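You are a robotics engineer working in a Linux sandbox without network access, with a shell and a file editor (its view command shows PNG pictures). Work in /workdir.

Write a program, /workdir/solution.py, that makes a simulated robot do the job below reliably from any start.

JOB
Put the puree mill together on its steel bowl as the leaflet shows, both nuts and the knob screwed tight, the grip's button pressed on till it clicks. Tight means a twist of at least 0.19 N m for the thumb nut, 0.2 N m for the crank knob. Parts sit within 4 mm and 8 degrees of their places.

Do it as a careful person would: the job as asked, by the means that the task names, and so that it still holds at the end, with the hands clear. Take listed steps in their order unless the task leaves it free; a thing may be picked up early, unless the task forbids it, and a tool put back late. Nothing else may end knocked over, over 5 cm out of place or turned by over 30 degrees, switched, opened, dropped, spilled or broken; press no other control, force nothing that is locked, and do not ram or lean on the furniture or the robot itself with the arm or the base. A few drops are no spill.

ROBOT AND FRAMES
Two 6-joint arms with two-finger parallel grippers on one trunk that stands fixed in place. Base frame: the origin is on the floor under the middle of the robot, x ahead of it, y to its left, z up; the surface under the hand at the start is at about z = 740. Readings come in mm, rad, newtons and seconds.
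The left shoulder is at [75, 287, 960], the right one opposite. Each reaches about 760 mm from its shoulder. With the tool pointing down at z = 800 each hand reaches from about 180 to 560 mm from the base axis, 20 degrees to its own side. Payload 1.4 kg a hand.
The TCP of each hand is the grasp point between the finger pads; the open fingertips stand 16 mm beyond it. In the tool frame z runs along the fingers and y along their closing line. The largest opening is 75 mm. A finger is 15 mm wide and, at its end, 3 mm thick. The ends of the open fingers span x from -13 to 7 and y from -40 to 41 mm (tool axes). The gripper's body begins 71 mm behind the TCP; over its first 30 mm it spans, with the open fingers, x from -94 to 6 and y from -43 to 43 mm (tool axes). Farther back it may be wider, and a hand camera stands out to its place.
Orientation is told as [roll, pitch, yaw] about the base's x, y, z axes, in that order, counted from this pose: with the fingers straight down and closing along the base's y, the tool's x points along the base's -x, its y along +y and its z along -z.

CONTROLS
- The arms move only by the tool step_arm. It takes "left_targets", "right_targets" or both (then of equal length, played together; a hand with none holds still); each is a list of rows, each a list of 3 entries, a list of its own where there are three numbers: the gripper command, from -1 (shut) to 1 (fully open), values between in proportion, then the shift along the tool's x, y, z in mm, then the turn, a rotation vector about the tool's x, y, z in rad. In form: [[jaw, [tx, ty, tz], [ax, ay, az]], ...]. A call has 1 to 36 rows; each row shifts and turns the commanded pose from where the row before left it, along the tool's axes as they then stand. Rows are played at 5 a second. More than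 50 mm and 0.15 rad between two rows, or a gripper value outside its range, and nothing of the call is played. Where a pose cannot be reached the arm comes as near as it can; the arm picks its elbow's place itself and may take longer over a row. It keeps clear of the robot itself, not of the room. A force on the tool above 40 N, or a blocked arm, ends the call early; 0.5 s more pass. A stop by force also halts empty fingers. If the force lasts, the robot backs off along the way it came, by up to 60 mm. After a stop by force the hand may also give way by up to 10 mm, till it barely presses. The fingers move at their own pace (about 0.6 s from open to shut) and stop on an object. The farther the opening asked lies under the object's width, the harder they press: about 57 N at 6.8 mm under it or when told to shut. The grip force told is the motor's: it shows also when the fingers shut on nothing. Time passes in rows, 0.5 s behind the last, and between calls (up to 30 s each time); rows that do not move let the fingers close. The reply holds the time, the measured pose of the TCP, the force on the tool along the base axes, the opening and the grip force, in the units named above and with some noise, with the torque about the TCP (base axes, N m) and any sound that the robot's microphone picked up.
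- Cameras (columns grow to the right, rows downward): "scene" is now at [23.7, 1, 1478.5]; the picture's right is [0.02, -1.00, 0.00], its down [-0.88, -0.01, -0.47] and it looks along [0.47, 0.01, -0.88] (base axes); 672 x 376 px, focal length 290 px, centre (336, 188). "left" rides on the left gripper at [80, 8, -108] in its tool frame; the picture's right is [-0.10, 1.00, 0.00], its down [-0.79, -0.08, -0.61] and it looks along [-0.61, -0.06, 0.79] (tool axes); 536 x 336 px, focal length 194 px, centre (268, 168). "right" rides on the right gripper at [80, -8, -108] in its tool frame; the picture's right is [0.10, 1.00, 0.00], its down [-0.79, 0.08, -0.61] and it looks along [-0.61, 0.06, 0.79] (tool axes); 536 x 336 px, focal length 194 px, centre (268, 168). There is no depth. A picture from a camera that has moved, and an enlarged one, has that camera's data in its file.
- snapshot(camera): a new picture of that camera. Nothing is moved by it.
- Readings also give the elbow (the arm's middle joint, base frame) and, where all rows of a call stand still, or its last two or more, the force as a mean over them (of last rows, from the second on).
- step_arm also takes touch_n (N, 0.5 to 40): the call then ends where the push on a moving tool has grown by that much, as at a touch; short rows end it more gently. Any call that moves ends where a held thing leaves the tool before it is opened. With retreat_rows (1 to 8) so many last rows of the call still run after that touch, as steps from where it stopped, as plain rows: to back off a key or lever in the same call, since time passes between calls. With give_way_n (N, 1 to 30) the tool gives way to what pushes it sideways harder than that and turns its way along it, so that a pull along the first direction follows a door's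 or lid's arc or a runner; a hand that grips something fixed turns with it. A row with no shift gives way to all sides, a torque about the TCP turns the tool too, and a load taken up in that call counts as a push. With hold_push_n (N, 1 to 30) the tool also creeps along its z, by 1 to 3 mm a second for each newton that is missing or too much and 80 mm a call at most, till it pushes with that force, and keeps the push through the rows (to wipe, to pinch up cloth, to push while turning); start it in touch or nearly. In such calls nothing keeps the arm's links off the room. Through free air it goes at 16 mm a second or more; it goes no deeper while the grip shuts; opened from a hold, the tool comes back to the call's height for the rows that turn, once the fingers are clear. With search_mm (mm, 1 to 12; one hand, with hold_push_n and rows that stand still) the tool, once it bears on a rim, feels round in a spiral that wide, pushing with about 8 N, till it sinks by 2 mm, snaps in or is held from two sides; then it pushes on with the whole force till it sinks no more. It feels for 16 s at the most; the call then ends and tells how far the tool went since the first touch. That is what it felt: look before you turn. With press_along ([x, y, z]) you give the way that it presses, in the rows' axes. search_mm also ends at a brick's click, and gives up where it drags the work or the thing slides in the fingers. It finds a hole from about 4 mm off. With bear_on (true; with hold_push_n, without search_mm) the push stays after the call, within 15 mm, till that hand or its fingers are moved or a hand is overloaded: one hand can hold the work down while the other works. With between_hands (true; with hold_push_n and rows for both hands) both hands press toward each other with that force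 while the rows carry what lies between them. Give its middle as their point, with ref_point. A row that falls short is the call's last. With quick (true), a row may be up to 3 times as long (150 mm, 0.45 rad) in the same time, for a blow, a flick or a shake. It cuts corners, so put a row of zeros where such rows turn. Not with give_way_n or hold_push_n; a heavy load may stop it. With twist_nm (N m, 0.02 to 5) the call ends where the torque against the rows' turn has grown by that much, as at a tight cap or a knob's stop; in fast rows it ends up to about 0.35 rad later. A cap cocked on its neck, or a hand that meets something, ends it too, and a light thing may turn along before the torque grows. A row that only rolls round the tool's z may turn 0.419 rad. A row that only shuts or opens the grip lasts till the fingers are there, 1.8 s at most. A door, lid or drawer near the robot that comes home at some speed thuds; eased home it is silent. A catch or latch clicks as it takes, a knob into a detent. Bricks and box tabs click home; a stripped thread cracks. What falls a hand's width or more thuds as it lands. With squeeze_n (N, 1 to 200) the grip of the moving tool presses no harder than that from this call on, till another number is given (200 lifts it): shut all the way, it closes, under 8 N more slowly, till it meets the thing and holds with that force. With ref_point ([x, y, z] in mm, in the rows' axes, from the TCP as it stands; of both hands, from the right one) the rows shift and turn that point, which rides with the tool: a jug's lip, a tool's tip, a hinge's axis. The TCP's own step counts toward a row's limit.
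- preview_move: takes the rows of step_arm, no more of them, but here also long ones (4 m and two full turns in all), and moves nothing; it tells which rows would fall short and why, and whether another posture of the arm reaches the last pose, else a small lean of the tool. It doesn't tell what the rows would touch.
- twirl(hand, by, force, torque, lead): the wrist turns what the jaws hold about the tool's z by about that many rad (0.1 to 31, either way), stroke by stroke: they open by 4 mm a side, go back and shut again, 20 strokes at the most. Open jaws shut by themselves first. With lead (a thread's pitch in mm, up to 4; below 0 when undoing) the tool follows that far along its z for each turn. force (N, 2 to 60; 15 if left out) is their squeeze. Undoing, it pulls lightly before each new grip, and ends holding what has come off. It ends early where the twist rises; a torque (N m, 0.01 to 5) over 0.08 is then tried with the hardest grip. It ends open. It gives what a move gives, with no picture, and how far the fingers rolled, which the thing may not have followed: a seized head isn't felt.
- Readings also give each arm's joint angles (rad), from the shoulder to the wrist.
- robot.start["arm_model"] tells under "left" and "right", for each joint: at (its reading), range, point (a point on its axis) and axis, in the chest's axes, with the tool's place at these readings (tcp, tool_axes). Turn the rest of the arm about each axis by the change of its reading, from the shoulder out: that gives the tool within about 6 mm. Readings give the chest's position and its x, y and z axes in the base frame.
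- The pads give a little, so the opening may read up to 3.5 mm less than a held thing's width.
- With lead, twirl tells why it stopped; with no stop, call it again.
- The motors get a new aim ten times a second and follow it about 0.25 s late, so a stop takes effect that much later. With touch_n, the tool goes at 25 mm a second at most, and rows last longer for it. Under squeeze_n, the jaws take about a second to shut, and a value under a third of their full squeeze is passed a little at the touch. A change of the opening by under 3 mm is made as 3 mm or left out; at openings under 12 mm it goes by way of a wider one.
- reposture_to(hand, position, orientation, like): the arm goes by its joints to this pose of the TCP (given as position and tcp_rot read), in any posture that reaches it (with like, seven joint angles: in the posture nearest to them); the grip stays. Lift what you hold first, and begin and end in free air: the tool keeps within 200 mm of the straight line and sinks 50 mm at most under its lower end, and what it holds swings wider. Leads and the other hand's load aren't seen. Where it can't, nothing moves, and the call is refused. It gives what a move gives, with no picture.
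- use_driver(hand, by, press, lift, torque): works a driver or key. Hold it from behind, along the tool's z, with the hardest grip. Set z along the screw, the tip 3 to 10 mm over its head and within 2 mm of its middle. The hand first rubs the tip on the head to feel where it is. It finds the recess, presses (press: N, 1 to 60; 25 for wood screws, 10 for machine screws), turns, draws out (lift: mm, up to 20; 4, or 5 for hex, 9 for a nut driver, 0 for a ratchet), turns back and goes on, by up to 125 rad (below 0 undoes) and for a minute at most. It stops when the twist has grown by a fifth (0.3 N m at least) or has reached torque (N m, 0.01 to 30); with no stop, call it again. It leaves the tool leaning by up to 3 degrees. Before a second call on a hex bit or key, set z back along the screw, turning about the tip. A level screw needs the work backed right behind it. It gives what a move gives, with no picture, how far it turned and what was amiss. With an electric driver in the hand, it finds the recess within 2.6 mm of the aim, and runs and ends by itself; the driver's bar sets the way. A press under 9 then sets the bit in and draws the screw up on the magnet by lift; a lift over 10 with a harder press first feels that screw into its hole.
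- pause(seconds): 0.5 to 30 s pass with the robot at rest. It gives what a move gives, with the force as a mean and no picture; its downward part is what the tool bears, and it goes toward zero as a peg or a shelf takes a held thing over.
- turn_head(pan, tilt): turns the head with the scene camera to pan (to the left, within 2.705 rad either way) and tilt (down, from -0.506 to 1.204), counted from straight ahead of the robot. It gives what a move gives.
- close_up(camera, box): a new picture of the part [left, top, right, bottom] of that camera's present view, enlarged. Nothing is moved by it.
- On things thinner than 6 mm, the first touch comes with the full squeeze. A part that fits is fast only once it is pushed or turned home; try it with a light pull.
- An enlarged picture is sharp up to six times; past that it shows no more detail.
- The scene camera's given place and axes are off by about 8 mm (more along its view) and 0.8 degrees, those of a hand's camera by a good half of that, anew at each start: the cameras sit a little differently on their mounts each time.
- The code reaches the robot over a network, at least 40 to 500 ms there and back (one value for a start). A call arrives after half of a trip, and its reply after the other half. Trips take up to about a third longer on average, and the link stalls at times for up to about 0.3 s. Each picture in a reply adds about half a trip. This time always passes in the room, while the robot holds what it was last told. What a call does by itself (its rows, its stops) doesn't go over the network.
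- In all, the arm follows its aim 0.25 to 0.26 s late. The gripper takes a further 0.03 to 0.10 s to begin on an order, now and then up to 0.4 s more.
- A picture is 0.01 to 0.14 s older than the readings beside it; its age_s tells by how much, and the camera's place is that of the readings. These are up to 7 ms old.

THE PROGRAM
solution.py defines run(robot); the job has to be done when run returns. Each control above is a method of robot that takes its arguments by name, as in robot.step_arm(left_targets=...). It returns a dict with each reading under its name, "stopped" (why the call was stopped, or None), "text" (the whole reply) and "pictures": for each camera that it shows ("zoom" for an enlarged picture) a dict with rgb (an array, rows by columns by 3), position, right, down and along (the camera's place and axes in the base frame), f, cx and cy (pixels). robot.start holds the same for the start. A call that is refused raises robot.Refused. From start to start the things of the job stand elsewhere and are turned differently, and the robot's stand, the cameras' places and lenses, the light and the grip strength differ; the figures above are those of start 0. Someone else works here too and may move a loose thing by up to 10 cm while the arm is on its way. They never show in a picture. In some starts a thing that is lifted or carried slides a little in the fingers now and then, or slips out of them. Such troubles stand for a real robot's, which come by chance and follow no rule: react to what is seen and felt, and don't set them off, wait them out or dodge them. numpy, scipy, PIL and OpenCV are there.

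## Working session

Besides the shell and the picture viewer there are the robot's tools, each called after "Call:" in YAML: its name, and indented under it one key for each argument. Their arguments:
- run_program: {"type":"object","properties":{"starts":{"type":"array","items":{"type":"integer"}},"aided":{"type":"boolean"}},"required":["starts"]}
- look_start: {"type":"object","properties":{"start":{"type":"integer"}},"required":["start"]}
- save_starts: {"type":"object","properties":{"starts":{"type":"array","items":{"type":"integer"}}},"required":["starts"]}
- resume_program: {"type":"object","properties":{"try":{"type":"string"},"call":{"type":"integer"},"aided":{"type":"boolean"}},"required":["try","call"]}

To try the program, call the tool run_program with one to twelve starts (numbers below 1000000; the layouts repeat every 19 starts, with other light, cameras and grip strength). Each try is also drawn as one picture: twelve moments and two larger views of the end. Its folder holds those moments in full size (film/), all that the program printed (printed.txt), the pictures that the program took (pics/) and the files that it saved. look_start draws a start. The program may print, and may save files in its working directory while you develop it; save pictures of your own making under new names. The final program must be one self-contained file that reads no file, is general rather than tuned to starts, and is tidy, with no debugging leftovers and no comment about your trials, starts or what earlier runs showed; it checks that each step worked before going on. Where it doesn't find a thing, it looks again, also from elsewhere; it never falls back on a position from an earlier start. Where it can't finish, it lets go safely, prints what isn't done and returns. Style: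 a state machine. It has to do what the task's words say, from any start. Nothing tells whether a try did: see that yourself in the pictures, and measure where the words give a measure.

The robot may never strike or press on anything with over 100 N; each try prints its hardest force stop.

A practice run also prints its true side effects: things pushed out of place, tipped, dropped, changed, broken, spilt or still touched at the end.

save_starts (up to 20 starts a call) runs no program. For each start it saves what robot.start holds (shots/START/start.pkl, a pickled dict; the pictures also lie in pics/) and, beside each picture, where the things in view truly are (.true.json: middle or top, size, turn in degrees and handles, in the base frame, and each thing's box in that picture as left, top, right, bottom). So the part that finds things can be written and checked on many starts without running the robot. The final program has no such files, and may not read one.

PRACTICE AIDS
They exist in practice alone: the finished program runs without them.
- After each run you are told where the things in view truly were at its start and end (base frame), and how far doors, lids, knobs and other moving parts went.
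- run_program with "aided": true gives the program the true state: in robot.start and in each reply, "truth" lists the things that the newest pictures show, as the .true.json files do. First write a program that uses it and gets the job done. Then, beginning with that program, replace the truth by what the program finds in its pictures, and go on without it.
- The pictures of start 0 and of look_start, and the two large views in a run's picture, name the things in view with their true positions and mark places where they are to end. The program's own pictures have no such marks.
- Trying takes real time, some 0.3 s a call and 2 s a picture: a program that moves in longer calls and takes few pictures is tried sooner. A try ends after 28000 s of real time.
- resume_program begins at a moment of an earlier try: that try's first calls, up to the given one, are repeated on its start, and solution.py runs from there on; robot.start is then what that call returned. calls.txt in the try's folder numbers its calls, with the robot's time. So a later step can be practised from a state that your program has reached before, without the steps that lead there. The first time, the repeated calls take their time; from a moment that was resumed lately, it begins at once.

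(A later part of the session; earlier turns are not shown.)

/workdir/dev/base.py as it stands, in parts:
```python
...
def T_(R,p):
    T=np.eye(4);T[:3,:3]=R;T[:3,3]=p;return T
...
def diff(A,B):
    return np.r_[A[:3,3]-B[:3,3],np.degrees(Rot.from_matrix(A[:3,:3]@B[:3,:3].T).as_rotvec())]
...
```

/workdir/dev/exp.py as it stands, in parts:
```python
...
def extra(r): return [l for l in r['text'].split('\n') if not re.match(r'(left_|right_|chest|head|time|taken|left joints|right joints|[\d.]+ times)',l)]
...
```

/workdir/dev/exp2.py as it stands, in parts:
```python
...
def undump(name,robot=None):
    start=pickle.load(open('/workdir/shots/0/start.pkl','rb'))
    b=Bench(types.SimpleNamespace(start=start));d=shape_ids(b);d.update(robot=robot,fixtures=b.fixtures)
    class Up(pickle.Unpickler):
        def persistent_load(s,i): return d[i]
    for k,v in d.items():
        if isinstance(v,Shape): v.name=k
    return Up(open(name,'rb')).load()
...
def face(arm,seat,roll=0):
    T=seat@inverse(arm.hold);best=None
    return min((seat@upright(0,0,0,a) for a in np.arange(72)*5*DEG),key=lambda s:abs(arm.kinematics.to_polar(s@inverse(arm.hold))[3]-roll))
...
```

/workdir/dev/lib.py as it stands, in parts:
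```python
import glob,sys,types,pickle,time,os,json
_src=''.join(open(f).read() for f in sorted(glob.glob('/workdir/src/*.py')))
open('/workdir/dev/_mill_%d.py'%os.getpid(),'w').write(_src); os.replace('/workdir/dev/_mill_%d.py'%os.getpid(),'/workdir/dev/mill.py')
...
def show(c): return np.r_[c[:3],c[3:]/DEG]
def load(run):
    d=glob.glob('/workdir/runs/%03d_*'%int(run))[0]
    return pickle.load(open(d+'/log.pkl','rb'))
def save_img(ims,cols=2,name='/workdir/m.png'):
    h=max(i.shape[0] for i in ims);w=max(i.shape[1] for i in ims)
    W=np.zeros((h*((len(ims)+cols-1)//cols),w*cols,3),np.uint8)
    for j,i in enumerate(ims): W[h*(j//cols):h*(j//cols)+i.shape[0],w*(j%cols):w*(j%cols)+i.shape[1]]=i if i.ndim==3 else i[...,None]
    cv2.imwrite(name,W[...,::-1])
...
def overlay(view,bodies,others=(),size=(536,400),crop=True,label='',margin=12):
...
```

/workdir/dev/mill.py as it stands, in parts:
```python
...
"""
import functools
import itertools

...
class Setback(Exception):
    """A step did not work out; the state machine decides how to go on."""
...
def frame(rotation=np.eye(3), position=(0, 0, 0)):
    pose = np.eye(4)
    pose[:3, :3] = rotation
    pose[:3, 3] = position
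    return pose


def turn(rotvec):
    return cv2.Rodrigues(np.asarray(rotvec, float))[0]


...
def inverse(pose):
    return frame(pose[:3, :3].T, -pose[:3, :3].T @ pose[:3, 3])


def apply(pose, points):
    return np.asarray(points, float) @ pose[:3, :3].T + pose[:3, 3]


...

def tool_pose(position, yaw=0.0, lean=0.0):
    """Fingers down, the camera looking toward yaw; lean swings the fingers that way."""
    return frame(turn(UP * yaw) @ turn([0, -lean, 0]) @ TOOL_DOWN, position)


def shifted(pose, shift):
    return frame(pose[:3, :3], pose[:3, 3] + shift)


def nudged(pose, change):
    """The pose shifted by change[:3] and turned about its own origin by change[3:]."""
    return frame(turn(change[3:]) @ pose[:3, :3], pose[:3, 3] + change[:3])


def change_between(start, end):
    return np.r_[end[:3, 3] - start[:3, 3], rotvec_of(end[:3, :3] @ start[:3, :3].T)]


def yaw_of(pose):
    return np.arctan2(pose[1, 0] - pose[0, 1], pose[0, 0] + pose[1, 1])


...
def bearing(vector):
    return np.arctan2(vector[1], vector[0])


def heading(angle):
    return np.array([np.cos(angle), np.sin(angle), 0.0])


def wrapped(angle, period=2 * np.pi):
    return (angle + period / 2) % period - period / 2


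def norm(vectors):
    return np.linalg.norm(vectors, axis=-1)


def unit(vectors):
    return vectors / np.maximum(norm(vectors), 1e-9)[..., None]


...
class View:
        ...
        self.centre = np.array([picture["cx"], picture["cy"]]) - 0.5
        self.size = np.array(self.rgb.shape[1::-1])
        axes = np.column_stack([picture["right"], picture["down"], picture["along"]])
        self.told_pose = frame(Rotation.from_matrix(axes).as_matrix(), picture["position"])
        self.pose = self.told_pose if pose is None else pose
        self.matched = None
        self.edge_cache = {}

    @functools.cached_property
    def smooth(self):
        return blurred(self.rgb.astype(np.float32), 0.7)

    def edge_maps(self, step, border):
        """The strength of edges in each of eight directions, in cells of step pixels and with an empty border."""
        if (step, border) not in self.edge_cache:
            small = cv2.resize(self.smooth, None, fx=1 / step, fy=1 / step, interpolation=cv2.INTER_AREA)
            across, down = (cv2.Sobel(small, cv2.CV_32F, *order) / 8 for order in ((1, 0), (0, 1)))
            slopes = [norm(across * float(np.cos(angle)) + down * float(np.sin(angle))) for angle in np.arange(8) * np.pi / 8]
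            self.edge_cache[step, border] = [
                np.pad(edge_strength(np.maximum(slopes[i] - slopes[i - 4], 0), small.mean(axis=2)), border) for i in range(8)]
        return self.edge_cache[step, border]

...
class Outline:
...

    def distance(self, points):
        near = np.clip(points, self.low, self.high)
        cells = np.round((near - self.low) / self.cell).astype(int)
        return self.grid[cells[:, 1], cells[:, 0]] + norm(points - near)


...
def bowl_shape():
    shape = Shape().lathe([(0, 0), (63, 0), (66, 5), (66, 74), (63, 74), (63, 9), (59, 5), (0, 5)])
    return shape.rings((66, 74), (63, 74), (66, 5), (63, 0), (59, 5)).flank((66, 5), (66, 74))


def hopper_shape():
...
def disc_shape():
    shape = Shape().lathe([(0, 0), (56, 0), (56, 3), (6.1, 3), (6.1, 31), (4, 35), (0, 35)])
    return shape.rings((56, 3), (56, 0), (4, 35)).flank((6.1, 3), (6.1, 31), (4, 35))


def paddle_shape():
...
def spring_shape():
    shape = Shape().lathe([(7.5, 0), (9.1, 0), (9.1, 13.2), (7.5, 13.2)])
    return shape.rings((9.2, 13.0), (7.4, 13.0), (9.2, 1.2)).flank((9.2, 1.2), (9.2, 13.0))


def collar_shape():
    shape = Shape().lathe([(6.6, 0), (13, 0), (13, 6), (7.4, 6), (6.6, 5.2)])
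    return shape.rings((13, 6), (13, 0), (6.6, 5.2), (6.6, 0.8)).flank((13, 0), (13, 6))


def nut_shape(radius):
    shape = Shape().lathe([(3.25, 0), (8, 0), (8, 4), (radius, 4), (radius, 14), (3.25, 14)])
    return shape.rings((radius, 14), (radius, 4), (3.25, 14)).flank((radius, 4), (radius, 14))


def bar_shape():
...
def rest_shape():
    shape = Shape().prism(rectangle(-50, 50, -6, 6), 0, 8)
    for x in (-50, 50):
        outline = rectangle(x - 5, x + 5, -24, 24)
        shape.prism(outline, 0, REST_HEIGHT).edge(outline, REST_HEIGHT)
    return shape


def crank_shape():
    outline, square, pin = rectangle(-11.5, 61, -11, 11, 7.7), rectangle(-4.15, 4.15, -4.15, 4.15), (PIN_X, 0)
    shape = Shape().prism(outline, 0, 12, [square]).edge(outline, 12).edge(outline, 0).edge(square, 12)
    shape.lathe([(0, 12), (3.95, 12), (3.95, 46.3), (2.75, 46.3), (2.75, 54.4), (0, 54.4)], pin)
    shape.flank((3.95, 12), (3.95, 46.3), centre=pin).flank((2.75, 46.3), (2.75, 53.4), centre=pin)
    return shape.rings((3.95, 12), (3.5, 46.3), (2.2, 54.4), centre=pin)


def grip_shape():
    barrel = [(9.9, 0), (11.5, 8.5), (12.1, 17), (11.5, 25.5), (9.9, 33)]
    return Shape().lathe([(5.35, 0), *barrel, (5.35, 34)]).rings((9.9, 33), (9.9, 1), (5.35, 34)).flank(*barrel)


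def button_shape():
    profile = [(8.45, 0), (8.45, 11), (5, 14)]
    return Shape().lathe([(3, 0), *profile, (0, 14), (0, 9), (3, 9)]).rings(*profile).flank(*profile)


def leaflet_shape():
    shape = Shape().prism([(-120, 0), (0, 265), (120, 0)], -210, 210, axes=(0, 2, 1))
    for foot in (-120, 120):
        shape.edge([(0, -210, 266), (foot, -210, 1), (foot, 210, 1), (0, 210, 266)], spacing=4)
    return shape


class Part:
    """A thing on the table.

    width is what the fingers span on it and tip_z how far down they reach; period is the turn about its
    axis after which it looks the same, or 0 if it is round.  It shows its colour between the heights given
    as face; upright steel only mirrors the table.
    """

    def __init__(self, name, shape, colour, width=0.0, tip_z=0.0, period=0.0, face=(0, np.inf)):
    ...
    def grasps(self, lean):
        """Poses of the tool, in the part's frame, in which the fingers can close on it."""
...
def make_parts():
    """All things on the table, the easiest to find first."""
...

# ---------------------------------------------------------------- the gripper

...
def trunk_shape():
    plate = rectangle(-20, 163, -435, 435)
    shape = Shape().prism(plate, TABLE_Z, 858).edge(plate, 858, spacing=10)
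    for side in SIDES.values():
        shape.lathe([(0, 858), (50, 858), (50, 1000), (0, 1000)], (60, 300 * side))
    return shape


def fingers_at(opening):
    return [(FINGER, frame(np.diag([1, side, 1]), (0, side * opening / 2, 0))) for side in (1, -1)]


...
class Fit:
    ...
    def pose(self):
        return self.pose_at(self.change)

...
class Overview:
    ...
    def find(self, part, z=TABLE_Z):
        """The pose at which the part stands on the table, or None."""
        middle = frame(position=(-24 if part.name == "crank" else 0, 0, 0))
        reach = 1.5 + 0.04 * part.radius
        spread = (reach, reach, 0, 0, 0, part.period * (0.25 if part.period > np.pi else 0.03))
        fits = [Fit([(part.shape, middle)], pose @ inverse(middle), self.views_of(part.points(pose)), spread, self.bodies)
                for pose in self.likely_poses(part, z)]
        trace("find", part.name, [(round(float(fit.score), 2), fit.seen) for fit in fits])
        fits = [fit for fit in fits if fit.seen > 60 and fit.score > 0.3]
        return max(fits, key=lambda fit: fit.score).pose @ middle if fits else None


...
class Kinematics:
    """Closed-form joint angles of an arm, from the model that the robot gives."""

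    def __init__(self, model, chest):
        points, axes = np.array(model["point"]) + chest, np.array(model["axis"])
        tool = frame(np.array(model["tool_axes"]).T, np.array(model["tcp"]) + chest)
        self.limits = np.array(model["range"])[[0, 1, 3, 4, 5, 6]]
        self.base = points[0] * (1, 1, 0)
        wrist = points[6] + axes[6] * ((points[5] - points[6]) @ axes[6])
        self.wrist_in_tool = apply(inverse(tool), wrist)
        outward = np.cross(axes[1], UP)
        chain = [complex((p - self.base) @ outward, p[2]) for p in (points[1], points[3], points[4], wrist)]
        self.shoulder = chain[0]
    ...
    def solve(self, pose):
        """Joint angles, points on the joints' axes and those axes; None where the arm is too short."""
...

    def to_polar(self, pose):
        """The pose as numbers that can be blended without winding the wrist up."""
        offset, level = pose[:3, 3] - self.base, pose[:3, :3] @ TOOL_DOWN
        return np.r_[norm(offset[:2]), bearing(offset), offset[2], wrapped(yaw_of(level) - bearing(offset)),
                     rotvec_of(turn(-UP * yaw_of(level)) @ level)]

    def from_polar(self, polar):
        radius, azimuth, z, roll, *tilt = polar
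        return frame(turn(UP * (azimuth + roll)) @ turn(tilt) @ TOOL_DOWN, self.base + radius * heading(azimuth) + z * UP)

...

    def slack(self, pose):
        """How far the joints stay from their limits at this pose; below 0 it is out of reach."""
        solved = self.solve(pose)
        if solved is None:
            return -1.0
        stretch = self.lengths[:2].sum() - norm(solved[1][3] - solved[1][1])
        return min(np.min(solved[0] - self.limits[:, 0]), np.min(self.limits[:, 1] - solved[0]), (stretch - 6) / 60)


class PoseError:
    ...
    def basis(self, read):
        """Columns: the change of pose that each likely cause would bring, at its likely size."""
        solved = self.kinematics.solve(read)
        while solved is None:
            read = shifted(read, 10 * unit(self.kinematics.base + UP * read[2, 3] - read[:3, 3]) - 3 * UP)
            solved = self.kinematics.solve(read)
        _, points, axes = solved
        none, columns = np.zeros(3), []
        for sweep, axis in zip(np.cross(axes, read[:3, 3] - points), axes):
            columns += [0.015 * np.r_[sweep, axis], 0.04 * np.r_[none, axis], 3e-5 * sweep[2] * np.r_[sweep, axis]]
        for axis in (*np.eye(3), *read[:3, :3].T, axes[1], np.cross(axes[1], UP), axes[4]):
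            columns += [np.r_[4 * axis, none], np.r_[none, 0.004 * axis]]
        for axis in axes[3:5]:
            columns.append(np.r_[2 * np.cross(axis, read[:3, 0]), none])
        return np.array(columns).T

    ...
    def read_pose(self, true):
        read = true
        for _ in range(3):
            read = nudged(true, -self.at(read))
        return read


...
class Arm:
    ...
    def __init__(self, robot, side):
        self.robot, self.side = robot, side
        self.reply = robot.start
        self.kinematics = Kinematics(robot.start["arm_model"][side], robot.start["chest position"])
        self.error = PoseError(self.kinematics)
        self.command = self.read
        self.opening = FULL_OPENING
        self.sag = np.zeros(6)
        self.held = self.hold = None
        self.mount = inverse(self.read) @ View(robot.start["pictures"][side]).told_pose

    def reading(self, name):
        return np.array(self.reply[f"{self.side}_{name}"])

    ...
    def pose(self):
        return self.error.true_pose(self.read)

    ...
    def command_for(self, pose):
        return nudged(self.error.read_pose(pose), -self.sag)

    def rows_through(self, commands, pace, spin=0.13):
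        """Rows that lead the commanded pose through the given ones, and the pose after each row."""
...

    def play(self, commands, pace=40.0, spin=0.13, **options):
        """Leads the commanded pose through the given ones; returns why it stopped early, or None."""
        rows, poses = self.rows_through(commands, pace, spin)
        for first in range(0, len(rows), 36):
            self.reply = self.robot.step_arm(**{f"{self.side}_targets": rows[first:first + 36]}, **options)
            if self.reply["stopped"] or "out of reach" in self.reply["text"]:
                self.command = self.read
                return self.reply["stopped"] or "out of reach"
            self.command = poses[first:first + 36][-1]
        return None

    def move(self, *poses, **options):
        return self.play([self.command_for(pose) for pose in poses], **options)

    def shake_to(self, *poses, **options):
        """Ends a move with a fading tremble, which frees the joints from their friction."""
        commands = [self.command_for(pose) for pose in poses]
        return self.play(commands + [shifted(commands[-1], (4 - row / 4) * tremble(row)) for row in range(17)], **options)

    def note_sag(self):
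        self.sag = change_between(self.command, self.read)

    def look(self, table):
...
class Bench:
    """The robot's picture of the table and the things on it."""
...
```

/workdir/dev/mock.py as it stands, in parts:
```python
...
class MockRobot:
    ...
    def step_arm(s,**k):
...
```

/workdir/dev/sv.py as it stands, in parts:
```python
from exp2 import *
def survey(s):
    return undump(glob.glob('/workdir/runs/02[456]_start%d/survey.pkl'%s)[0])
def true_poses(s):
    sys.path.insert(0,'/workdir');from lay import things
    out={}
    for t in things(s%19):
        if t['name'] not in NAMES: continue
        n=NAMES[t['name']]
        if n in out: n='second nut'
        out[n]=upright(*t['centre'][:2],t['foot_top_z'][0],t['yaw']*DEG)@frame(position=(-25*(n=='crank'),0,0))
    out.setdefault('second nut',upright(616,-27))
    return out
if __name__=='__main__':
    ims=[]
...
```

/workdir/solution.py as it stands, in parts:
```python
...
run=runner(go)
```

```bash
cd /workdir; grep -h "lifted" runs/007_start0/printed.txt runs/008_start0/printed.txt runs/012_start0/printed.txt | cut -c1-170; tail -12 dev/exp.py | cut -c1-250; cat runs/007_start0/solution.py
```

```text
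  lifted r 53.5 true [346.51  44.66 833.87] read-cmd [ -3.79   0.09 -13.23  -0.38   1.34   0.19] F [ 1.1  0.6 -4. ] T [0.   0.22 0.  ] g 5.6 57.1
  lifted l 107.1 true [427.24 360.93 824.45] read-cmd [-6.65 -0.53 -5.64  0.14  1.75  0.08] F [-0.5 -0.3 -1.1] T [ 0.    0.12 -0.01] g 3.6 56.7
  lifted r 154.5 true [ 537.01 -157.5   796.69] read-cmd [-2.97  0.2  -4.52 -0.28  0.5   0.15] F [ 2.4  0.8 -0.7] T [0.   0.06 0.02] g 11.2 57.4
  lifted r 202.4 true [ 547.53 -318.95  828.96] read-cmd [-2.37 -0.17 -4.17 -0.    0.6   0.13] F [-0.7  0.3 -0.5] T [-0.01  0.01  0.03] g 10.9 57.0
  lifted r 281.6 true [218.53 -20.77 789.26] read-cmd [-1.6  -2.43 -2.76 -0.2  -0.06  0.07] F [-0.8  0.4 -0.4] T [-0.02 -0.01  0.01] g 17.9 57.0
  lifted r 303.9 true [ 352.09 -297.31  788.22] read-cmd [-2.54 -1.61 -1.79  0.03  0.17  0.13] F [ 1.3  0.4 -1.1] T [-0.01  0.03  0.01] g 17.9 56.7
  lifted r 358.1 true [ 400.65 -170.43  784.6 ] read-cmd [-3.39 -1.56 -2.66 -0.14  0.5  -0.15] F [ 1.3  1.2 -0.2] T [0.04 0.   0.  ] g 24.1 57.0
  lifted l 408.7 true [249.05 186.95 797.16] read-cmd [-1.12 -0.   -0.11  0.39  0.21  0.05] F [-0.7 -0.2 -1.5] T [ 0.01 -0.01  0.  ] g 25.2 57.6
    print('scene tilt',x[:2]/DEG)
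    T=nudged(wide.pose,np.r_[0,0,0,x[:2],0])
    for v in tiles+[wide]: v.pose=T
    for a in arms.values(): a.error.samples=[]
    for i,(a,rd,v,uv,us) in enumerate(seen): a.error.learn(rd,nudged(v.pose,x[2+6*i:8+6*i])@inverse(a.mount))
    return arms,wide,tiles,TableMap(tiles)
def box_pts(c,s): return np.array(c)+np.array(list(itertools.product((-.5,.5),repeat=3)))*s
def P(x,y,z,yaw=0,lean=0): return tool_pose([x,y,z],yaw*DEG,lean*DEG)
import re
def extra(r): return [l for l in r['text'].split('\n') if not re.match(r'(left_|right_|chest|head|time|taken|left joints|right joints|[\d.]+ times)',l)]
def st(a,tag=''):
    print(tag,a.side[0],a.reply['time'],'true',a.pose[:3,3],'read-cmd',show(change_between(a.command,a.read)),'F',a.reading('ft_force'),'T',a.reading('wrist_torque'),'g',a.reading('gripper_width'),a.reading('gripper_force'),*extra(a.reply))
import sys; sys.path.insert(0,'/workdir/dev')
from exp2 import *
def go(robot,box):
    b=Bench(robot);box.append(b);L,R=b.arms;p=b.parts
    sights=b.map_table();from_truth(b,0);b.scale_map(sights)
    checkpoint(b,'map')
    part=p['bowl'];S=upright(355,10)
    g,_=choose(b,R,part,None);pick(b,R,part,g,45)
    seat=face(R,S);T=seat@g
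    b.travel(R,shifted(T,20*UP));settle(b,R,shifted(T,20*UP),1.5,2)
    R.move(T,pace=4);st(R,'down');R.sag[:]=0;R.move(T,pace=3);st(R,'unload')
    release(b,R,seat,50,20);L.opening=75;b.travel(L,watch_pose(L,np.r_[355,10,890.]));verify(b,R,part,seat)
    checkpoint(b,'bowl')
    S=upright(*part.pose[:2,3])
    R.opening=75;b.travel(R,watch_pose(R,np.r_[355,10,890.]))
    part=p['hopper'];g,seat=choose(b,L,part,[S@upright(0,0,60,a*DEG) for a in(-90,90)]);pick(b,L,part,g)
    seat=hover(b,L,seat,35,p['bowl'],S[:3,3]+60*UP,120);T=seat@inverse(L.hold)
    settle(b,L,shifted(T,20*UP),1,2);L.move(T,pace=4);st(L,'down');L.sag[:]=0;L.move(shifted(T,-3*UP),pace=3);st(L,'unload');print(err(L,T))
    release(b,L,seat,50,20);verify(b,L,part,seat)
    checkpoint(b,'hopper')
    L.opening=75;b.travel(L,watch_pose(L,np.r_[355,10,890.]))
    part=p['disc'];g,_=choose(b,R,part,None,(0,12));pick(b,R,part,g)
    seat=face(R,p['hopper'].pose@upright(0,0,3.1))
    seat=hover(b,R,seat,85,p['hopper'],S[:3,3]+120*UP,130);T=seat@inverse(R.hold)
    settle(b,R,shifted(T,25*UP),1,2);sink(R,shifted(T,-8*UP),step=1.5);st(R,'down');print(err(R,T))
    release(b,R,seat,70);verify(b,R,part,seat)
    checkpoint(b,'disc')
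run=runner(go)
```

```bash
cd /workdir/dev; cat > t20.py <<'EOF'
from sv import *
start=pickle.load(open('/workdir/shots/0/start.pkl','rb'));b=Bench(types.SimpleNamespace(start=start));L,R=b.arms;tp=true_poses(0)
D=[(L,L.kinematics.from_polar([560.93,-.66,798.62,-.44,0,-.42,0]),np.r_[563,-18,770],0,[-14.51,7.51,-25.19,2.18,4.23,.16])]
for run,t,A,n,i,d in((7,53.5,R,'bowl',0,[-3.79,.09,-13.23,-.38,1.34,.19]),(7,107.1,L,'hopper',1,[-6.65,-.53,-5.64,.14,1.75,.08]),(7,154.5,R,'disc',2,[-2.97,.2,-4.52,-.28,.5,.15]),(8,202.4,R,'paddle',3,[-2.37,-.17,-4.17,0,.6,.13]),(12,358.1,R,'collar',4,[-3.39,-1.56,-2.66,-.14,.5,-.15])):
    log,F=undump(glob.glob('/workdir/runs/%03d_*'%run)[0]+'/log2.pkl')
    A.reply=[e[2] for e in log if e[0]=='step_arm' and abs(e[2]['time']-t)<.06][0];D.append((A,A.read,tp[n][:3,3],i,d));del log,F
def model(x,A,T,c,i):
    _,p,a=A.kinematics.solve(T);k=np.array([80,80,80,x[0],x[1],10])*1e3
    bends=-np.r_[x[2:6],0][i]*np.cross(a,c-p)[:,2]/k
    return show(bends@np.hstack([np.cross(a,T[:3,3]-p),a]))
r=least_squares(lambda x:np.concatenate([(model(x,*d[:4])+[-1.5,0,-2,0,.2,0]-d[4])*[1,1,1,4,4,4] for d in D]),[15,15,3.5,1,.5,.5]);print(r.x)
for d in D: print(model(r.x,*d[:4]),d[4])
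EOF
python3 t20.py
```

```text
[11.63 20.9   3.97  1.56  0.71  0.68]
[-14.12   8.34 -21.84   2.09   3.88   0.39] [-14.51, 7.51, -25.19, 2.18, 4.23, 0.16]
[ -2.89  -0.33 -12.37  -0.38   1.25   0.04] [-3.79, 0.09, -13.23, -0.38, 1.34, 0.19]
[-5.43 -0.59 -4.26 -0.05  1.35 -0.01] [-6.65, -0.53, -5.64, 0.14, 1.75, 0.08]
[-1.21 -0.34 -2.58 -0.09  0.34 -0.  ] [-2.97, 0.2, -4.52, -0.28, 0.5, 0.15]
[-0.87  0.06 -2.36  0.02  0.3  -0.01] [-2.37, -0.17, -4.17, 0, 0.6, 0.13]
[0. 0. 0. 0. 0. 0.] [-3.39, -1.56, -2.66, -0.14, 0.5, -0.15]
```

```bash
cd /workdir; ls runs/027_start23/pics | head -30 | tr '\n' ' '; echo; head -12 runs/027_start23/calls.txt | cut -c1-150; ls runs/023_start0/pics | head -6 | tr '\n' ' '; df -h /workdir | tail -1; du -sh runs; grep -h "^verify\|host \[0, 1\]\|held \[0, 1\]" runs/007_start0/printed.txt runs/008_start0/printed.txt runs/012_start0/printed.txt runs/015_start0/printed.txt | sed 's/\[(.*//' | cut -c1-170
```

```text
000_left.json 000_left.png 000_right.json 000_right.png 000_scene.json 000_scene.png 005_scene.json 005_scene.png 006_zoom.json 006_zoom.png 007_zoom.json 007_zoom.png 008_zoom.json 008_zoom.png 009_zoom.json 009_zoom.png 010_zoom.json 010_zoom.png 011_zoom.json 011_zoom.png 014_left.json 014_left.png 015_zoom.json 015_zoom.png 017_left.json 017_left.png 018_zoom.json 018_zoom.png 022_right.json 022_right.png 
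1 4.7 s step_arm
2 8.5 s step_arm
3 9.9 s turn_head
4 10.2 s snapshot
5 10.7 s close_up
6 11.1 s close_up
7 11.6 s close_up
8 12.1 s close_up
9 12.6 s close_up
10 13.1 s close_up
11 16.9 s step_arm
12 17.3 s snapshot
482_zoom.json 482_zoom.png 483_left.json 483_left.png 484_right.json 484_right.png /dev/vda        252G  3.5G   78G   5% /
1.8G	runs
verify bowl 27 [ 4.84  2.28 -3.36  0.42 -0.28 -0.  ] 0.34 at [355.49   4.67 736.64] rel [ 0.49 -5.33 -3.36 -0.41 -0.3  -0.  ] 
  held [0, 1] 29 [ 3.33 -0.85 -1.77  0.05  2.12  1.06] 0.2 2159
  host [0, 1] 30 [ 0.78  1.91 -0.4 ] [ 0.01  0.02 -0.  ] 0.24 725
verify hopper 31 [ 1.46  3.95  0.28  0.85 -0.76 -1.95] 0.3 at [352.3    8.03 799.88] rel [-3.95  1.46  0.28  0.76  0.85 -1.95] 
  held [0, 1] 33 [ 1.35 -0.12  0.12 -0.25  0.04  0.02] 0.54 571
  host [0, 1] 34 [-0.55  0.69 -0.29] [-0.42  0.27 -1.54] 0.47 1727
verify disc 35 [-1.69 -4.25  0.43 -0.3   0.61  0.  ] 0.61 at [356.32   8.27 803.08] rel [ 4.56 -0.42  0.39 -0.5  -0.46 -0.  ] 
verify hopper 0 [ 0.15 -0.06  0.16  0.07 -0.01  0.21] 0.63 at [356.38   8.44 800.16] rel [0.08 0.14 0.16 0.02 0.07 0.21] 
  held [0, 1] 2 [ 0.43  0.01 -1.52  0.07  0.08  0.04] 0.55 995
  host [0, 1] 3 [-0.01  0.35  0.13] [-0.01  0.01  0.  ] 0.6 242
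verify paddle 4 [-0.13  0.66 -0.46 -0.15  0.22  0.26] 0.63 at [355.64   8.55 806.17] rel [-0.67 -0.06 -0.46 -0.23 -0.12  0.26] 
  held [0, 1] 2 [ 0.03  0.03 -2.35  0.43  1.48 -0.09] 0.46 340
  host [0, 1] 3 [1.81 1.1  0.07] [-0.06 -0.09 -1.13] 0.28 787
verify spring 4 [-0.57  0.28 -0.08 -1.27 -0.79  0.  ] 0.37 at [357.86  10.09 843.96] rel [ 0.54  0.34 -0.08 -0.01  1.49 -0.  ] 
  held [0, 1] 6 [-0.78 -0.05 -0.35 -0.3  -0.48  0.06] 0.65 358
  host [0, 1] 7 [ 0.57 -0.05  0.29] [-0.31  0.01 -3.38] 0.21 723
verify collar 8 [-0.15 -0.55  0.07 -0.54 -0.59 -0.  ] 0.59 at [357.97  10.2  858.91] rel [0.41 0.4  0.07 0.76 0.24 0.01] 
  held [0, 1] 10 [-0.24 -0.06  2.42  0.93  3.34  0.35] 0.72 827
  host [0, 1] 11 [ 0.12 -0.37 -0.01] [-0.09  0.06 -0.04] 0.65 1358
verify bar 12 [ 1.   -0.25 -0.44  0.13  0.01  0.15] 0.71 at [356.83   9.1  865.7 ] rel [ 0.35  0.97 -0.45  0.    0.13  0.15] 
  held [0, 1] 1 [-0.1   0.01 -0.44  0.74 -0.22  0.16] 0.76 811
  host [0, 1] 2 [ 0.13  0.16 -0.21] [-0.03 -0.03  0.06] 0.68 1356
verify bar 3 [ 0.93  0.11 -0.31  0.24 -0.03 -0.07] 0.7 at [356.55   9.19 865.63] rel [-0.02  0.94 -0.31  0.06  0.23 -0.07] 
  held [0, 1] 5 [-0.07  0.03  1.15 -0.32  0.1  -0.  ] 0.58 313
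  host [0, 1] 6 [-0.14 -0.03  0.02] [ 0.12 -0.12  0.15] 0.63 683
```

```bash
cd /workdir/dev; cat > t21.py <<'EOF'
from exp2 import *
log,F=undump(glob.glob('/workdir/runs/007_*')[0]+'/log2.pkl');ims=[]
for i,sp in((27,(7,7,0,0,0,0)),(29,(3,2,3,.04,.075,.08)),(30,(7,7,0,0,0,0)),(31,(6,6,2,.02,.02,.06))):
    f=F[i][0];t=time.time();g=Fit(f.shapes,f.guess,f.views,sp,f.others);print(i,show(g.change),round(g.score,2),g.pose[:3,3],round(time.time()-t,1))
    ims+=[overlay(v,[(s,g.pose@p) for s,p in g.shapes],g.others,size=(380,280),label=i,margin=25) for v in g.views]
save_img(ims,4)
EOF
python3 t21.py
```

```text
27 [ 3.02 -1.25 -0.    0.   -0.   -0.  ] 0.5 [352.79   7.59 740.  ] 0.3
29 [ 0.71 -0.89 -0.43  0.67  3.42  7.44] 0.61 [396.49  65.18 882.09] 8.7
30 [-3.6 -1.7  0.  -0.  -0.  -0. ] 0.38 [355.12   8.63 736.61] 0.6
31 [ 1.82  4.13  0.23  0.03 -0.03 -6.51] 0.64 [352.12   8.39 799.83] 0.9
```

View /workdir/m.png

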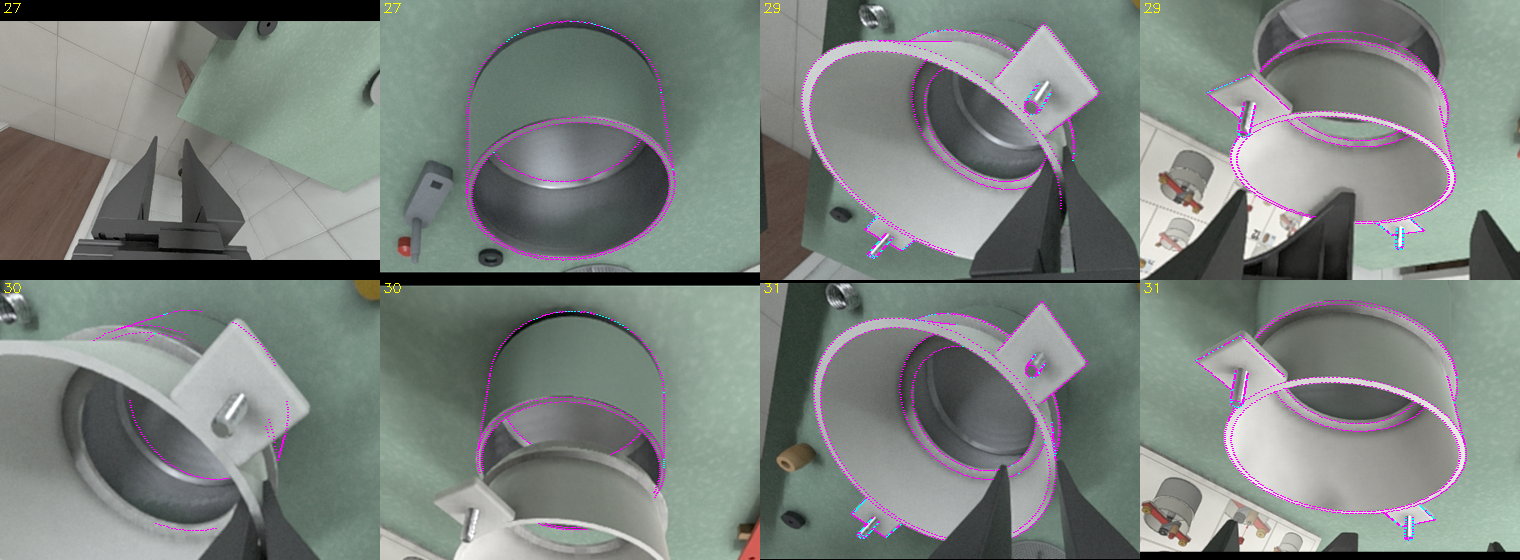

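```bash
cd /workdir/dev; cat > t21.py <<'EOF'
from exp2 import *
log,F=undump(glob.glob('/workdir/runs/007_*')[0]+'/log2.pkl')
f=F[29][0];pl=f.shapes[0][1];pads=frame(position=(0,0,10));c=np.r_[.71,-.89,-.43,np.array([.67,3.42,7.44])*DEG]
for h in(pads@pl,pads@frame(turn(c[3:]),c[:3])@pl,*[inverse(g) for g in make_parts()['hopper'].grasps(0)[:2]]): print(apply(h,[0,0,55]),h[:3,2])
print([e[2]['text'] for e in log if e[0]=='step_arm'][-1]); print([k for k in [e[2] for e in log if e[0]=='step_arm'][-1]])
print({l[:90] for e in log[1:] if e[0]=='step_arm' for l in extra(e[2])})
EOF
python3 t21.py; grep -h -o "\(sound\|heard\|micro\)[^|]*" /workdir/runs/*/printed.txt | sort | uniq -c | head
```

```text
[-16.68 -63.34  16.86] [-0.   -0.19 -0.98]
[ -7.21 -65.91  16.41] [-0.03 -0.18 -0.98]
[-7.45 67.02 16.61] [ 0.    0.18 -0.98]
[ -7.45 -67.02  16.61] [-0.   -0.18 -0.98]
time: 177.3
left_position: [259.9, 85.1, 974.3]
left_tcp_rot: [0.049, -0.621, -0.854]
left_ft_force: [-1.1, 0.8, -1.0]
left_wrist_torque: [0.01, 0.02, -0.02]
left_gripper_width: 74.8
left_gripper_force: 0.0
left_joint angles: [0.848, -0.318, 0.0, 2.19, 0.648, 1.618, -0.003]
left_elbow: [18.9, 347.1, 1211.0]
right_position: [359.5, -1.6, 894.9]
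right_tcp_rot: [-0.044, -0.166, 0.857]
right_ft_force: [-1.9, -3.0, -3.1]
right_wrist_torque: [0.06, -0.02, 0.02]
right_gripper_width: 22.1
right_gripper_force: 0.0
right_joint angles: [0.803, 0.63, 0.0, 1.318, 1.026, 1.606, -0.052]
right_elbow: [181.9, -174.1, 1173.0]
right joints allow a turn about the tool's z of: [2.094, -1.047]
chest position: [0.0, 0.1, 959.9]
chest axes: [[1.0, 0.0, 0.0], [0.0, 1.0, 0.0], [0.0, 0.0, 1.0]]
head pan, tilt: [0.0, 1.051]
['stopped', 'text', 'time', 'left_position', 'left_tcp_rot', 'left_ft_force', 'left_wrist_torque', 'left_gripper_width', 'left_gripper_force', 'left_joint angles', 'left_elbow', 'right_position', 'right_tcp_rot', 'right_ft_force', 'right_wrist_torque', 'right_gripper_width', 'right_gripper_force', 'right_joint angles', 'right_elbow', "right joints allow a turn about the tool's z of", 'chest position', 'chest axes', 'head pan, tilt', 'truth', 'pictures', 'wall']
set()
      1 heard: thud fingers rolled: 1.571 strokes: 2 stopped: the grip shut on nothing
```

```bash
cd /workdir; python3 - <<'EOF'
def sub(p,*pairs):
    p='/workdir/src/'+p;s=open(p).read()
    for a,b in pairs:
        assert s.count(a)==1,(p,a,s.count(a))
        s=s.replace(a,b)
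    open(p,'w').write(s)
open('/workdir/dev/ed.py','w').write('''def sub(p,*pairs):
    import glob
    p=glob.glob('/workdir/src/%s*'%p)[0];s=open(p).read()
    for a,b in pairs:
        assert s.count(a)==1,(p,a,s.count(a))
        s=s.replace(a,b)
    open(p,'w').write(s)
def between(p,a,b,new):
    import glob
    p=glob.glob('/workdir/src/%s*'%p)[0];s=open(p).read()
    assert s.count(a)==1,(a,s.count(a));i=s.index(a);j=s.index(b,i+1) if b else len(s)
    open(p,'w').write(s[:i]+new+s[j:])
''')
import sys;sys.path.insert(0,'dev');from ed import *
sub('10',('import functools\n','import collections\nimport enum\nimport functools\n'),
('def nudged(','''def backed(tool, distance):
    """The tool's pose drawn back along its fingers."""
    return shifted(tool, -distance * tool[:3, 2])


def nudged('''))
sub('30',('''    def distance(self, points):
        return np.min([solid''','''    @functools.cached_property
    def reach(self):
        return norm(self.points).max()

    def distance(self, points):
        return np.min([solid'''))
between('35','class Part:','# ---------------------------------------------------------------- the gripper','''class Thing:
    """A thing on the table.

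    period is the turn about its axis after which it looks the same, or 0 if it is round.  It shows its colour
    between the heights given as face; upright steel only mirrors the table.
    """

    def __init__(self, name, shape, colour, period=0.0, face=(0, np.inf)):
        self.name, self.shape, self.colour, self.period = name, shape, colour, period
        self.radius, self.height = norm(shape.points[:, :2]).max(), shape.points[:, 2].max()
        self.face = shape.points[(shape.points[:, 2] >= face[0]) & (shape.points[:, 2] <= face[1])]
        self.pose = None
        self.mounted = False

    @property
    def body(self):
        return self.shape, self.pose

    def points(self, pose=None):
        return apply(self.pose if pose is None else pose, self.shape.points[::4])

    def matches(self, fit):
        return fit.seen > 50 and fit.score > (0.3 if self.colour == "steel" else 0.38)


class Part(Thing):
    """A part of the mill, with its row of STACK and of HANDLING."""

    def __init__(self, name, *looks, **more):
        super().__init__(name, *looks, **more)
        self.host, self.place, self.hover, self.entry, self.catch = STACK[name]
        self.width, self.span, self.tip_z, self.weight = HANDLING[name]
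        self.threaded = name.endswith(("nut", "knob"))

    @property
    def perched(self):
        """Whether it lies on the mill without being home."""
        return not self.mounted and self.pose is not None and self.pose[2, 3] > TABLE_Z + 40

    def grasps(self, lean):
        """Poses of the tool, in the part's frame, in which the fingers can close on it."""
        tip = np.array([PIN_X * (self.name == "crank"), 0, self.tip_z + 6 * abs(np.sin(lean))])
        if self.name == "bar":
            return [pinch(tip + (x, 0, 0), yaw, lean) for x in (-24, 24) for yaw in (0, np.pi)]
        if self.name in ("bowl", "hopper"):
            radius, top, slant = (64.5, 74, 0.0) if self.name == "bowl" else (70.2, 66, 10.5 * DEG)
            depth = top - self.tip_z
            pad_middle = 0.4 * depth * (np.tan(39 * DEG - lean) - np.tan(lean))
            rim = frame(turn([slant, 0, 0]), (0, -radius, top))
            sides = [rim @ pinch(-pad_middle * heading(yaw) - depth * UP, yaw, lean) for yaw in (0, np.pi)]
            return [spun(yaw) @ grasp for yaw in ALL_ROUND for grasp in sides
                    if self.name == "bowl" or abs(np.cos(yaw)) > 0.6]
        return [pinch(tip + 6 * np.sin(lean) * heading(yaw), yaw, lean) for yaw in ALL_ROUND]

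    def approach(self, tool):
        """The pose from which the open fingers go straight in to a grasp."""
        return backed(tool, (self.height - self.tip_z + 14) / -tool[2, 2])


def pinch(point, yaw, lean):
    """The tool's pose with its fingertips at the point."""
    return backed(tool_pose(point, yaw, lean), TIP_Z)


# The parts in the leaflet's order: what each sits on and where, and three heights above that place: at which it
# is lined up, at which it starts to go on, and at which a thread or a snap catches it.
STACK = {
    "bowl": (None, (0, 0, 0), 20, 0, 0),
    "hopper": ("bowl", (0, 0, 60), 35, 14, 0),
    "disc": ("hopper", (0, 0, 3.1), 85, 20, 0),
    "paddle": ("disc", (0, 0, 3), 85, 32, 0),
    "spring": ("paddle", (0, 0, 37.8), 74, 46, 0),
    "collar": ("paddle", (0, 0, 52.8), 59, 31, 0),
    "bar": ("hopper", (0, 0, 66), 50, 19, 0),
    "left nut": ("hopper", (STUD_X, 0, 72), 27, 12, 5.6),
    "right nut": ("hopper", (-STUD_X, 0, 72), 27, 12, 5.6),
    "crank": ("paddle", (0, 0, 71.5), 39, 24.4, 0),
    "knob": ("paddle", (0, 0, 83.5), 27, 12.4, 6.0),
    "grip": ("crank", (PIN_X, 0, 12), 56, 42.4, 0),
    "button": ("crank", (PIN_X, 0, 46.3), 22, 8, 3.0),
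}

# The width between the fingers, the opening to take it with, how far down the fingertips go, and its weight in N.
HANDLING = {
    "bowl": (5.5, 27, 44, 4.0),
    "hopper": (4.5, 26, 43, 1.6),
    "disc": (12, 28, 12, 0.7),
    "paddle": (12, 28, 46, 0.7),
    "spring": (18, 34, 3, 0),
    "collar": (25.5, 42, 1.3, 0),
    "bar": (26, 42, 1, 0.2),
    "left nut": (26, 42, 4, 0.3),
    "right nut": (26, 42, 4, 0.3),
    "crank": (8, 25, 22, 0.5),
    "knob": (30, 45, 4, 0),
    "grip": (24, 40, 8, 0),
    "button": (17, 33, 3, 0),
}


def make_things():
    """All that is on the table, the easiest to find first."""
    things = [Thing("leaflet", leaflet_shape(), "white", np.pi),
              Part("hopper", hopper_shape(), "white", np.pi),
              Part("bar", bar_shape(), "red", np.pi),
              Thing("rest", rest_shape(), "wood", np.pi),
              Part("bowl", bowl_shape(), "steel", face=(70, 80)),
              Part("disc", disc_shape(), "steel"),
              Part("paddle", paddle_shape(), "steel", 2 * np.pi, face=(0, 27)),
              Part("crank", crank_shape(), "steel", 2 * np.pi, face=(0, 13)),
              Part("left nut", nut_shape(13), "brass"),
              Part("right nut", nut_shape(13), "brass"),
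              Part("knob", nut_shape(15), "black"),
              Part("collar", collar_shape(), "black"),
              Part("grip", grip_shape(), "wood"),
              Part("button", button_shape(), "red"),
              Part("spring", spring_shape(), "steel")]
    return {thing.name: thing for thing in things}


''')
sub('10',('def tool_pose(','''def spun(yaw):
    return frame(turn(UP * yaw))


def tool_pose('''))
sub('35',('def fingers_at(','''TRUNK = trunk_shape(), np.eye(4)


def fingers_at('''))
sub('45',('fit.seen > 60 and fit.score > 0.3','part.matches(fit)'))
sub('50',('''from the model that the robot gives."""
''','''from the model that the robot gives."""

    STIFFNESS = np.array([80, 80, 80, 11.5, 15, 10]) * 1e3
'''),
('''    def to_polar(self, pose):
''','''    def joint_axes(self, pose):
        """Points on the joints' axes and those axes, at the pose or as near to it as the arm gets."""
        while (solved := self.solve(pose)) is None:
            pose = shifted(pose, 0.05 * (self.base + (300, 0, 900) - pose[:3, 3]))
        return solved[1:]

    def give(self, pose, point, load):
        """The change of the pose as the soft joints bend under a load that pulls down at the point."""
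        points, axes = self.joint_axes(pose)
        bends = -load * np.cross(axes, point - points)[:, 2] / self.STIFFNESS
        return bends @ np.hstack([np.cross(axes, pose[:3, 3] - points), axes])

    def roll(self, pose):
        """How far the hand is turned from looking straight away from the shoulder."""
        return wrapped(yaw_of(pose[:3, :3] @ TOOL_DOWN) - bearing(pose[:3, 3] - self.base))

    def to_polar(self, pose):
'''),
('''offset[2], wrapped(yaw_of(level) - bearing(offset)),
                     rotvec_of''','''offset[2], self.roll(pose), rotvec_of'''),
('''        solved = self.kinematics.solve(read)
        while solved is None:
            read = shifted(read, 10 * unit(self.kinematics.base + UP * read[2, 3] - read[:3, 3]) - 3 * UP)
            solved = self.kinematics.solve(read)
        _, points, axes = solved
''','''        points, axes = self.kinematics.joint_axes(read)
'''),
('''        self.held = self.hold = None
''','''        self.held = self.hold = None
        self.load = 0.0
'''),
('''    def slack(self, pose):
        return self.kinematics.slack(nudged(pose, -self.error.at(pose)))
''','''    def droop(self, pose):
        return self.kinematics.give(pose, (pose @ self.hold)[:3, 3], self.load) if self.load else np.zeros(6)

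    def slack(self, pose):
        return self.kinematics.slack(nudged(pose, -self.error.at(pose) - self.droop(pose)))
'''),
('nudged(self.error.read_pose(pose), -self.sag)','nudged(self.error.read_pose(pose), -self.sag - self.droop(pose))'),
('self.sag = change_between(self.command, self.read)','self.sag = change_between(self.command, self.read) - self.droop(self.read)'))
between('50','    def play(','    def move(','''    def play(self, commands, pace=40.0, spin=0.13, **options):
        """Leads the commanded pose through the given ones; returns whether a twist that was asked for stopped it."""
        rows, poses = self.rows_through(commands, pace, spin)
        for first in range(0, len(rows), 36):
            self.reply = self.robot.step_arm(**{f"{self.side}_targets": rows[first:first + 36]}, **options)
            self.command = poses[first:first + 36][-1]
            stopped = self.reply["stopped"]
            if stopped or "out of reach" in self.reply["text"]:
                self.command = self.read
                if not (stopped and "twist_nm" in options):
                    raise Setback(f"the {self.side} arm stopped: {stopped or 'out of reach'}")
                return True
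        return False

    def set_jaws(self, opening):
        self.opening = opening
        self.play([self.command])

    def grips(self, width):
        return abs(self.reading("gripper_width") + 1 - width) < 2.5 and self.reading("gripper_force") > 8

''')
EOF
grep -rh "out of reach" runs/*/printed.txt | cut -c1-400 | sed 's/.*\(rows\? [0-9]\)/\1/' | head -5
```

```text
(no output)
```

```bash
cd /workdir/dev; python3 - <<'EOF'
import pickle,glob,re
from base import *
for f in sorted(glob.glob('/workdir/runs/00[1-5]_*/log.pkl')):
    log=[e for e in pickle.load(open(f,'rb')) if e[2]]
    C={h:read(log[0][2],h) for h in('left','right')};n=0
    for e in log[1:]:
        for h in C:
            if h+'_targets' in e[1] and e[0]=='step_arm':
                for j,t,a in e[1][h+'_targets']: C[h]=C[h]@T_(Rot.from_rotvec(a).as_matrix(),t)
                x=[l for l in e[2]['text'].split('\n') if 'reach' in l or 'short' in l]
                if x: n=2
                if n: print(f[14:17],h,len(e[1][h+'_targets']),diff(read(e[2],h),C[h]),e[2]['stopped'],x);n-=1
                if x or e[2]['stopped']: C[h]=read(e[2],h)
EOF
```

```text
004 right 16 [ 4.36  7.43 39.44 -9.62  0.43  0.28] None ["right hand out of reach, approached as far as the arm can: row 15 (row 15: the arm would meet the robot's body; short by 13.0 mm and 0.07 rad)"]
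004 right 12 [-4.05 -3.48  0.31 -0.99  0.72  0.03] None []
004 right 21 [-11.71 -33.37  -0.39  -0.46   1.1    0.11] None ['right hand out of reach, approached as far as the arm can: row 21 (row 21: joint 4 at its end (1 is at the shoulder); short by 29.0 mm and 0.0 rad)']
004 left 13 [ 1.4   0.92 -0.26 -0.06 -0.1   0.31] None []
004 right 15 [ -2.49  -0.15  -1.08  -3.29 -19.96 -81.03] None ['right hand out of reach, approached as far as the arm can: row 2 (row 2: joint 4 at its end (1 is at the shoulder); short by 3.0 mm and 0.122 rad)']
004 right 9 [-1.28  3.19 -2.01 -0.06  0.66  0.82] None []
005 right 4 [-20.97  -3.99   3.69   0.58  -0.03   0.08] None ['right hand out of reach, approached as far as the arm can: row 4 (row 4: joint 4 at its end (1 is at the shoulder); short by 20.0 mm and 0.017 rad)']
005 right 5 [ 0.64  2.73  1.36  0.28 -0.05  0.43] None []
```

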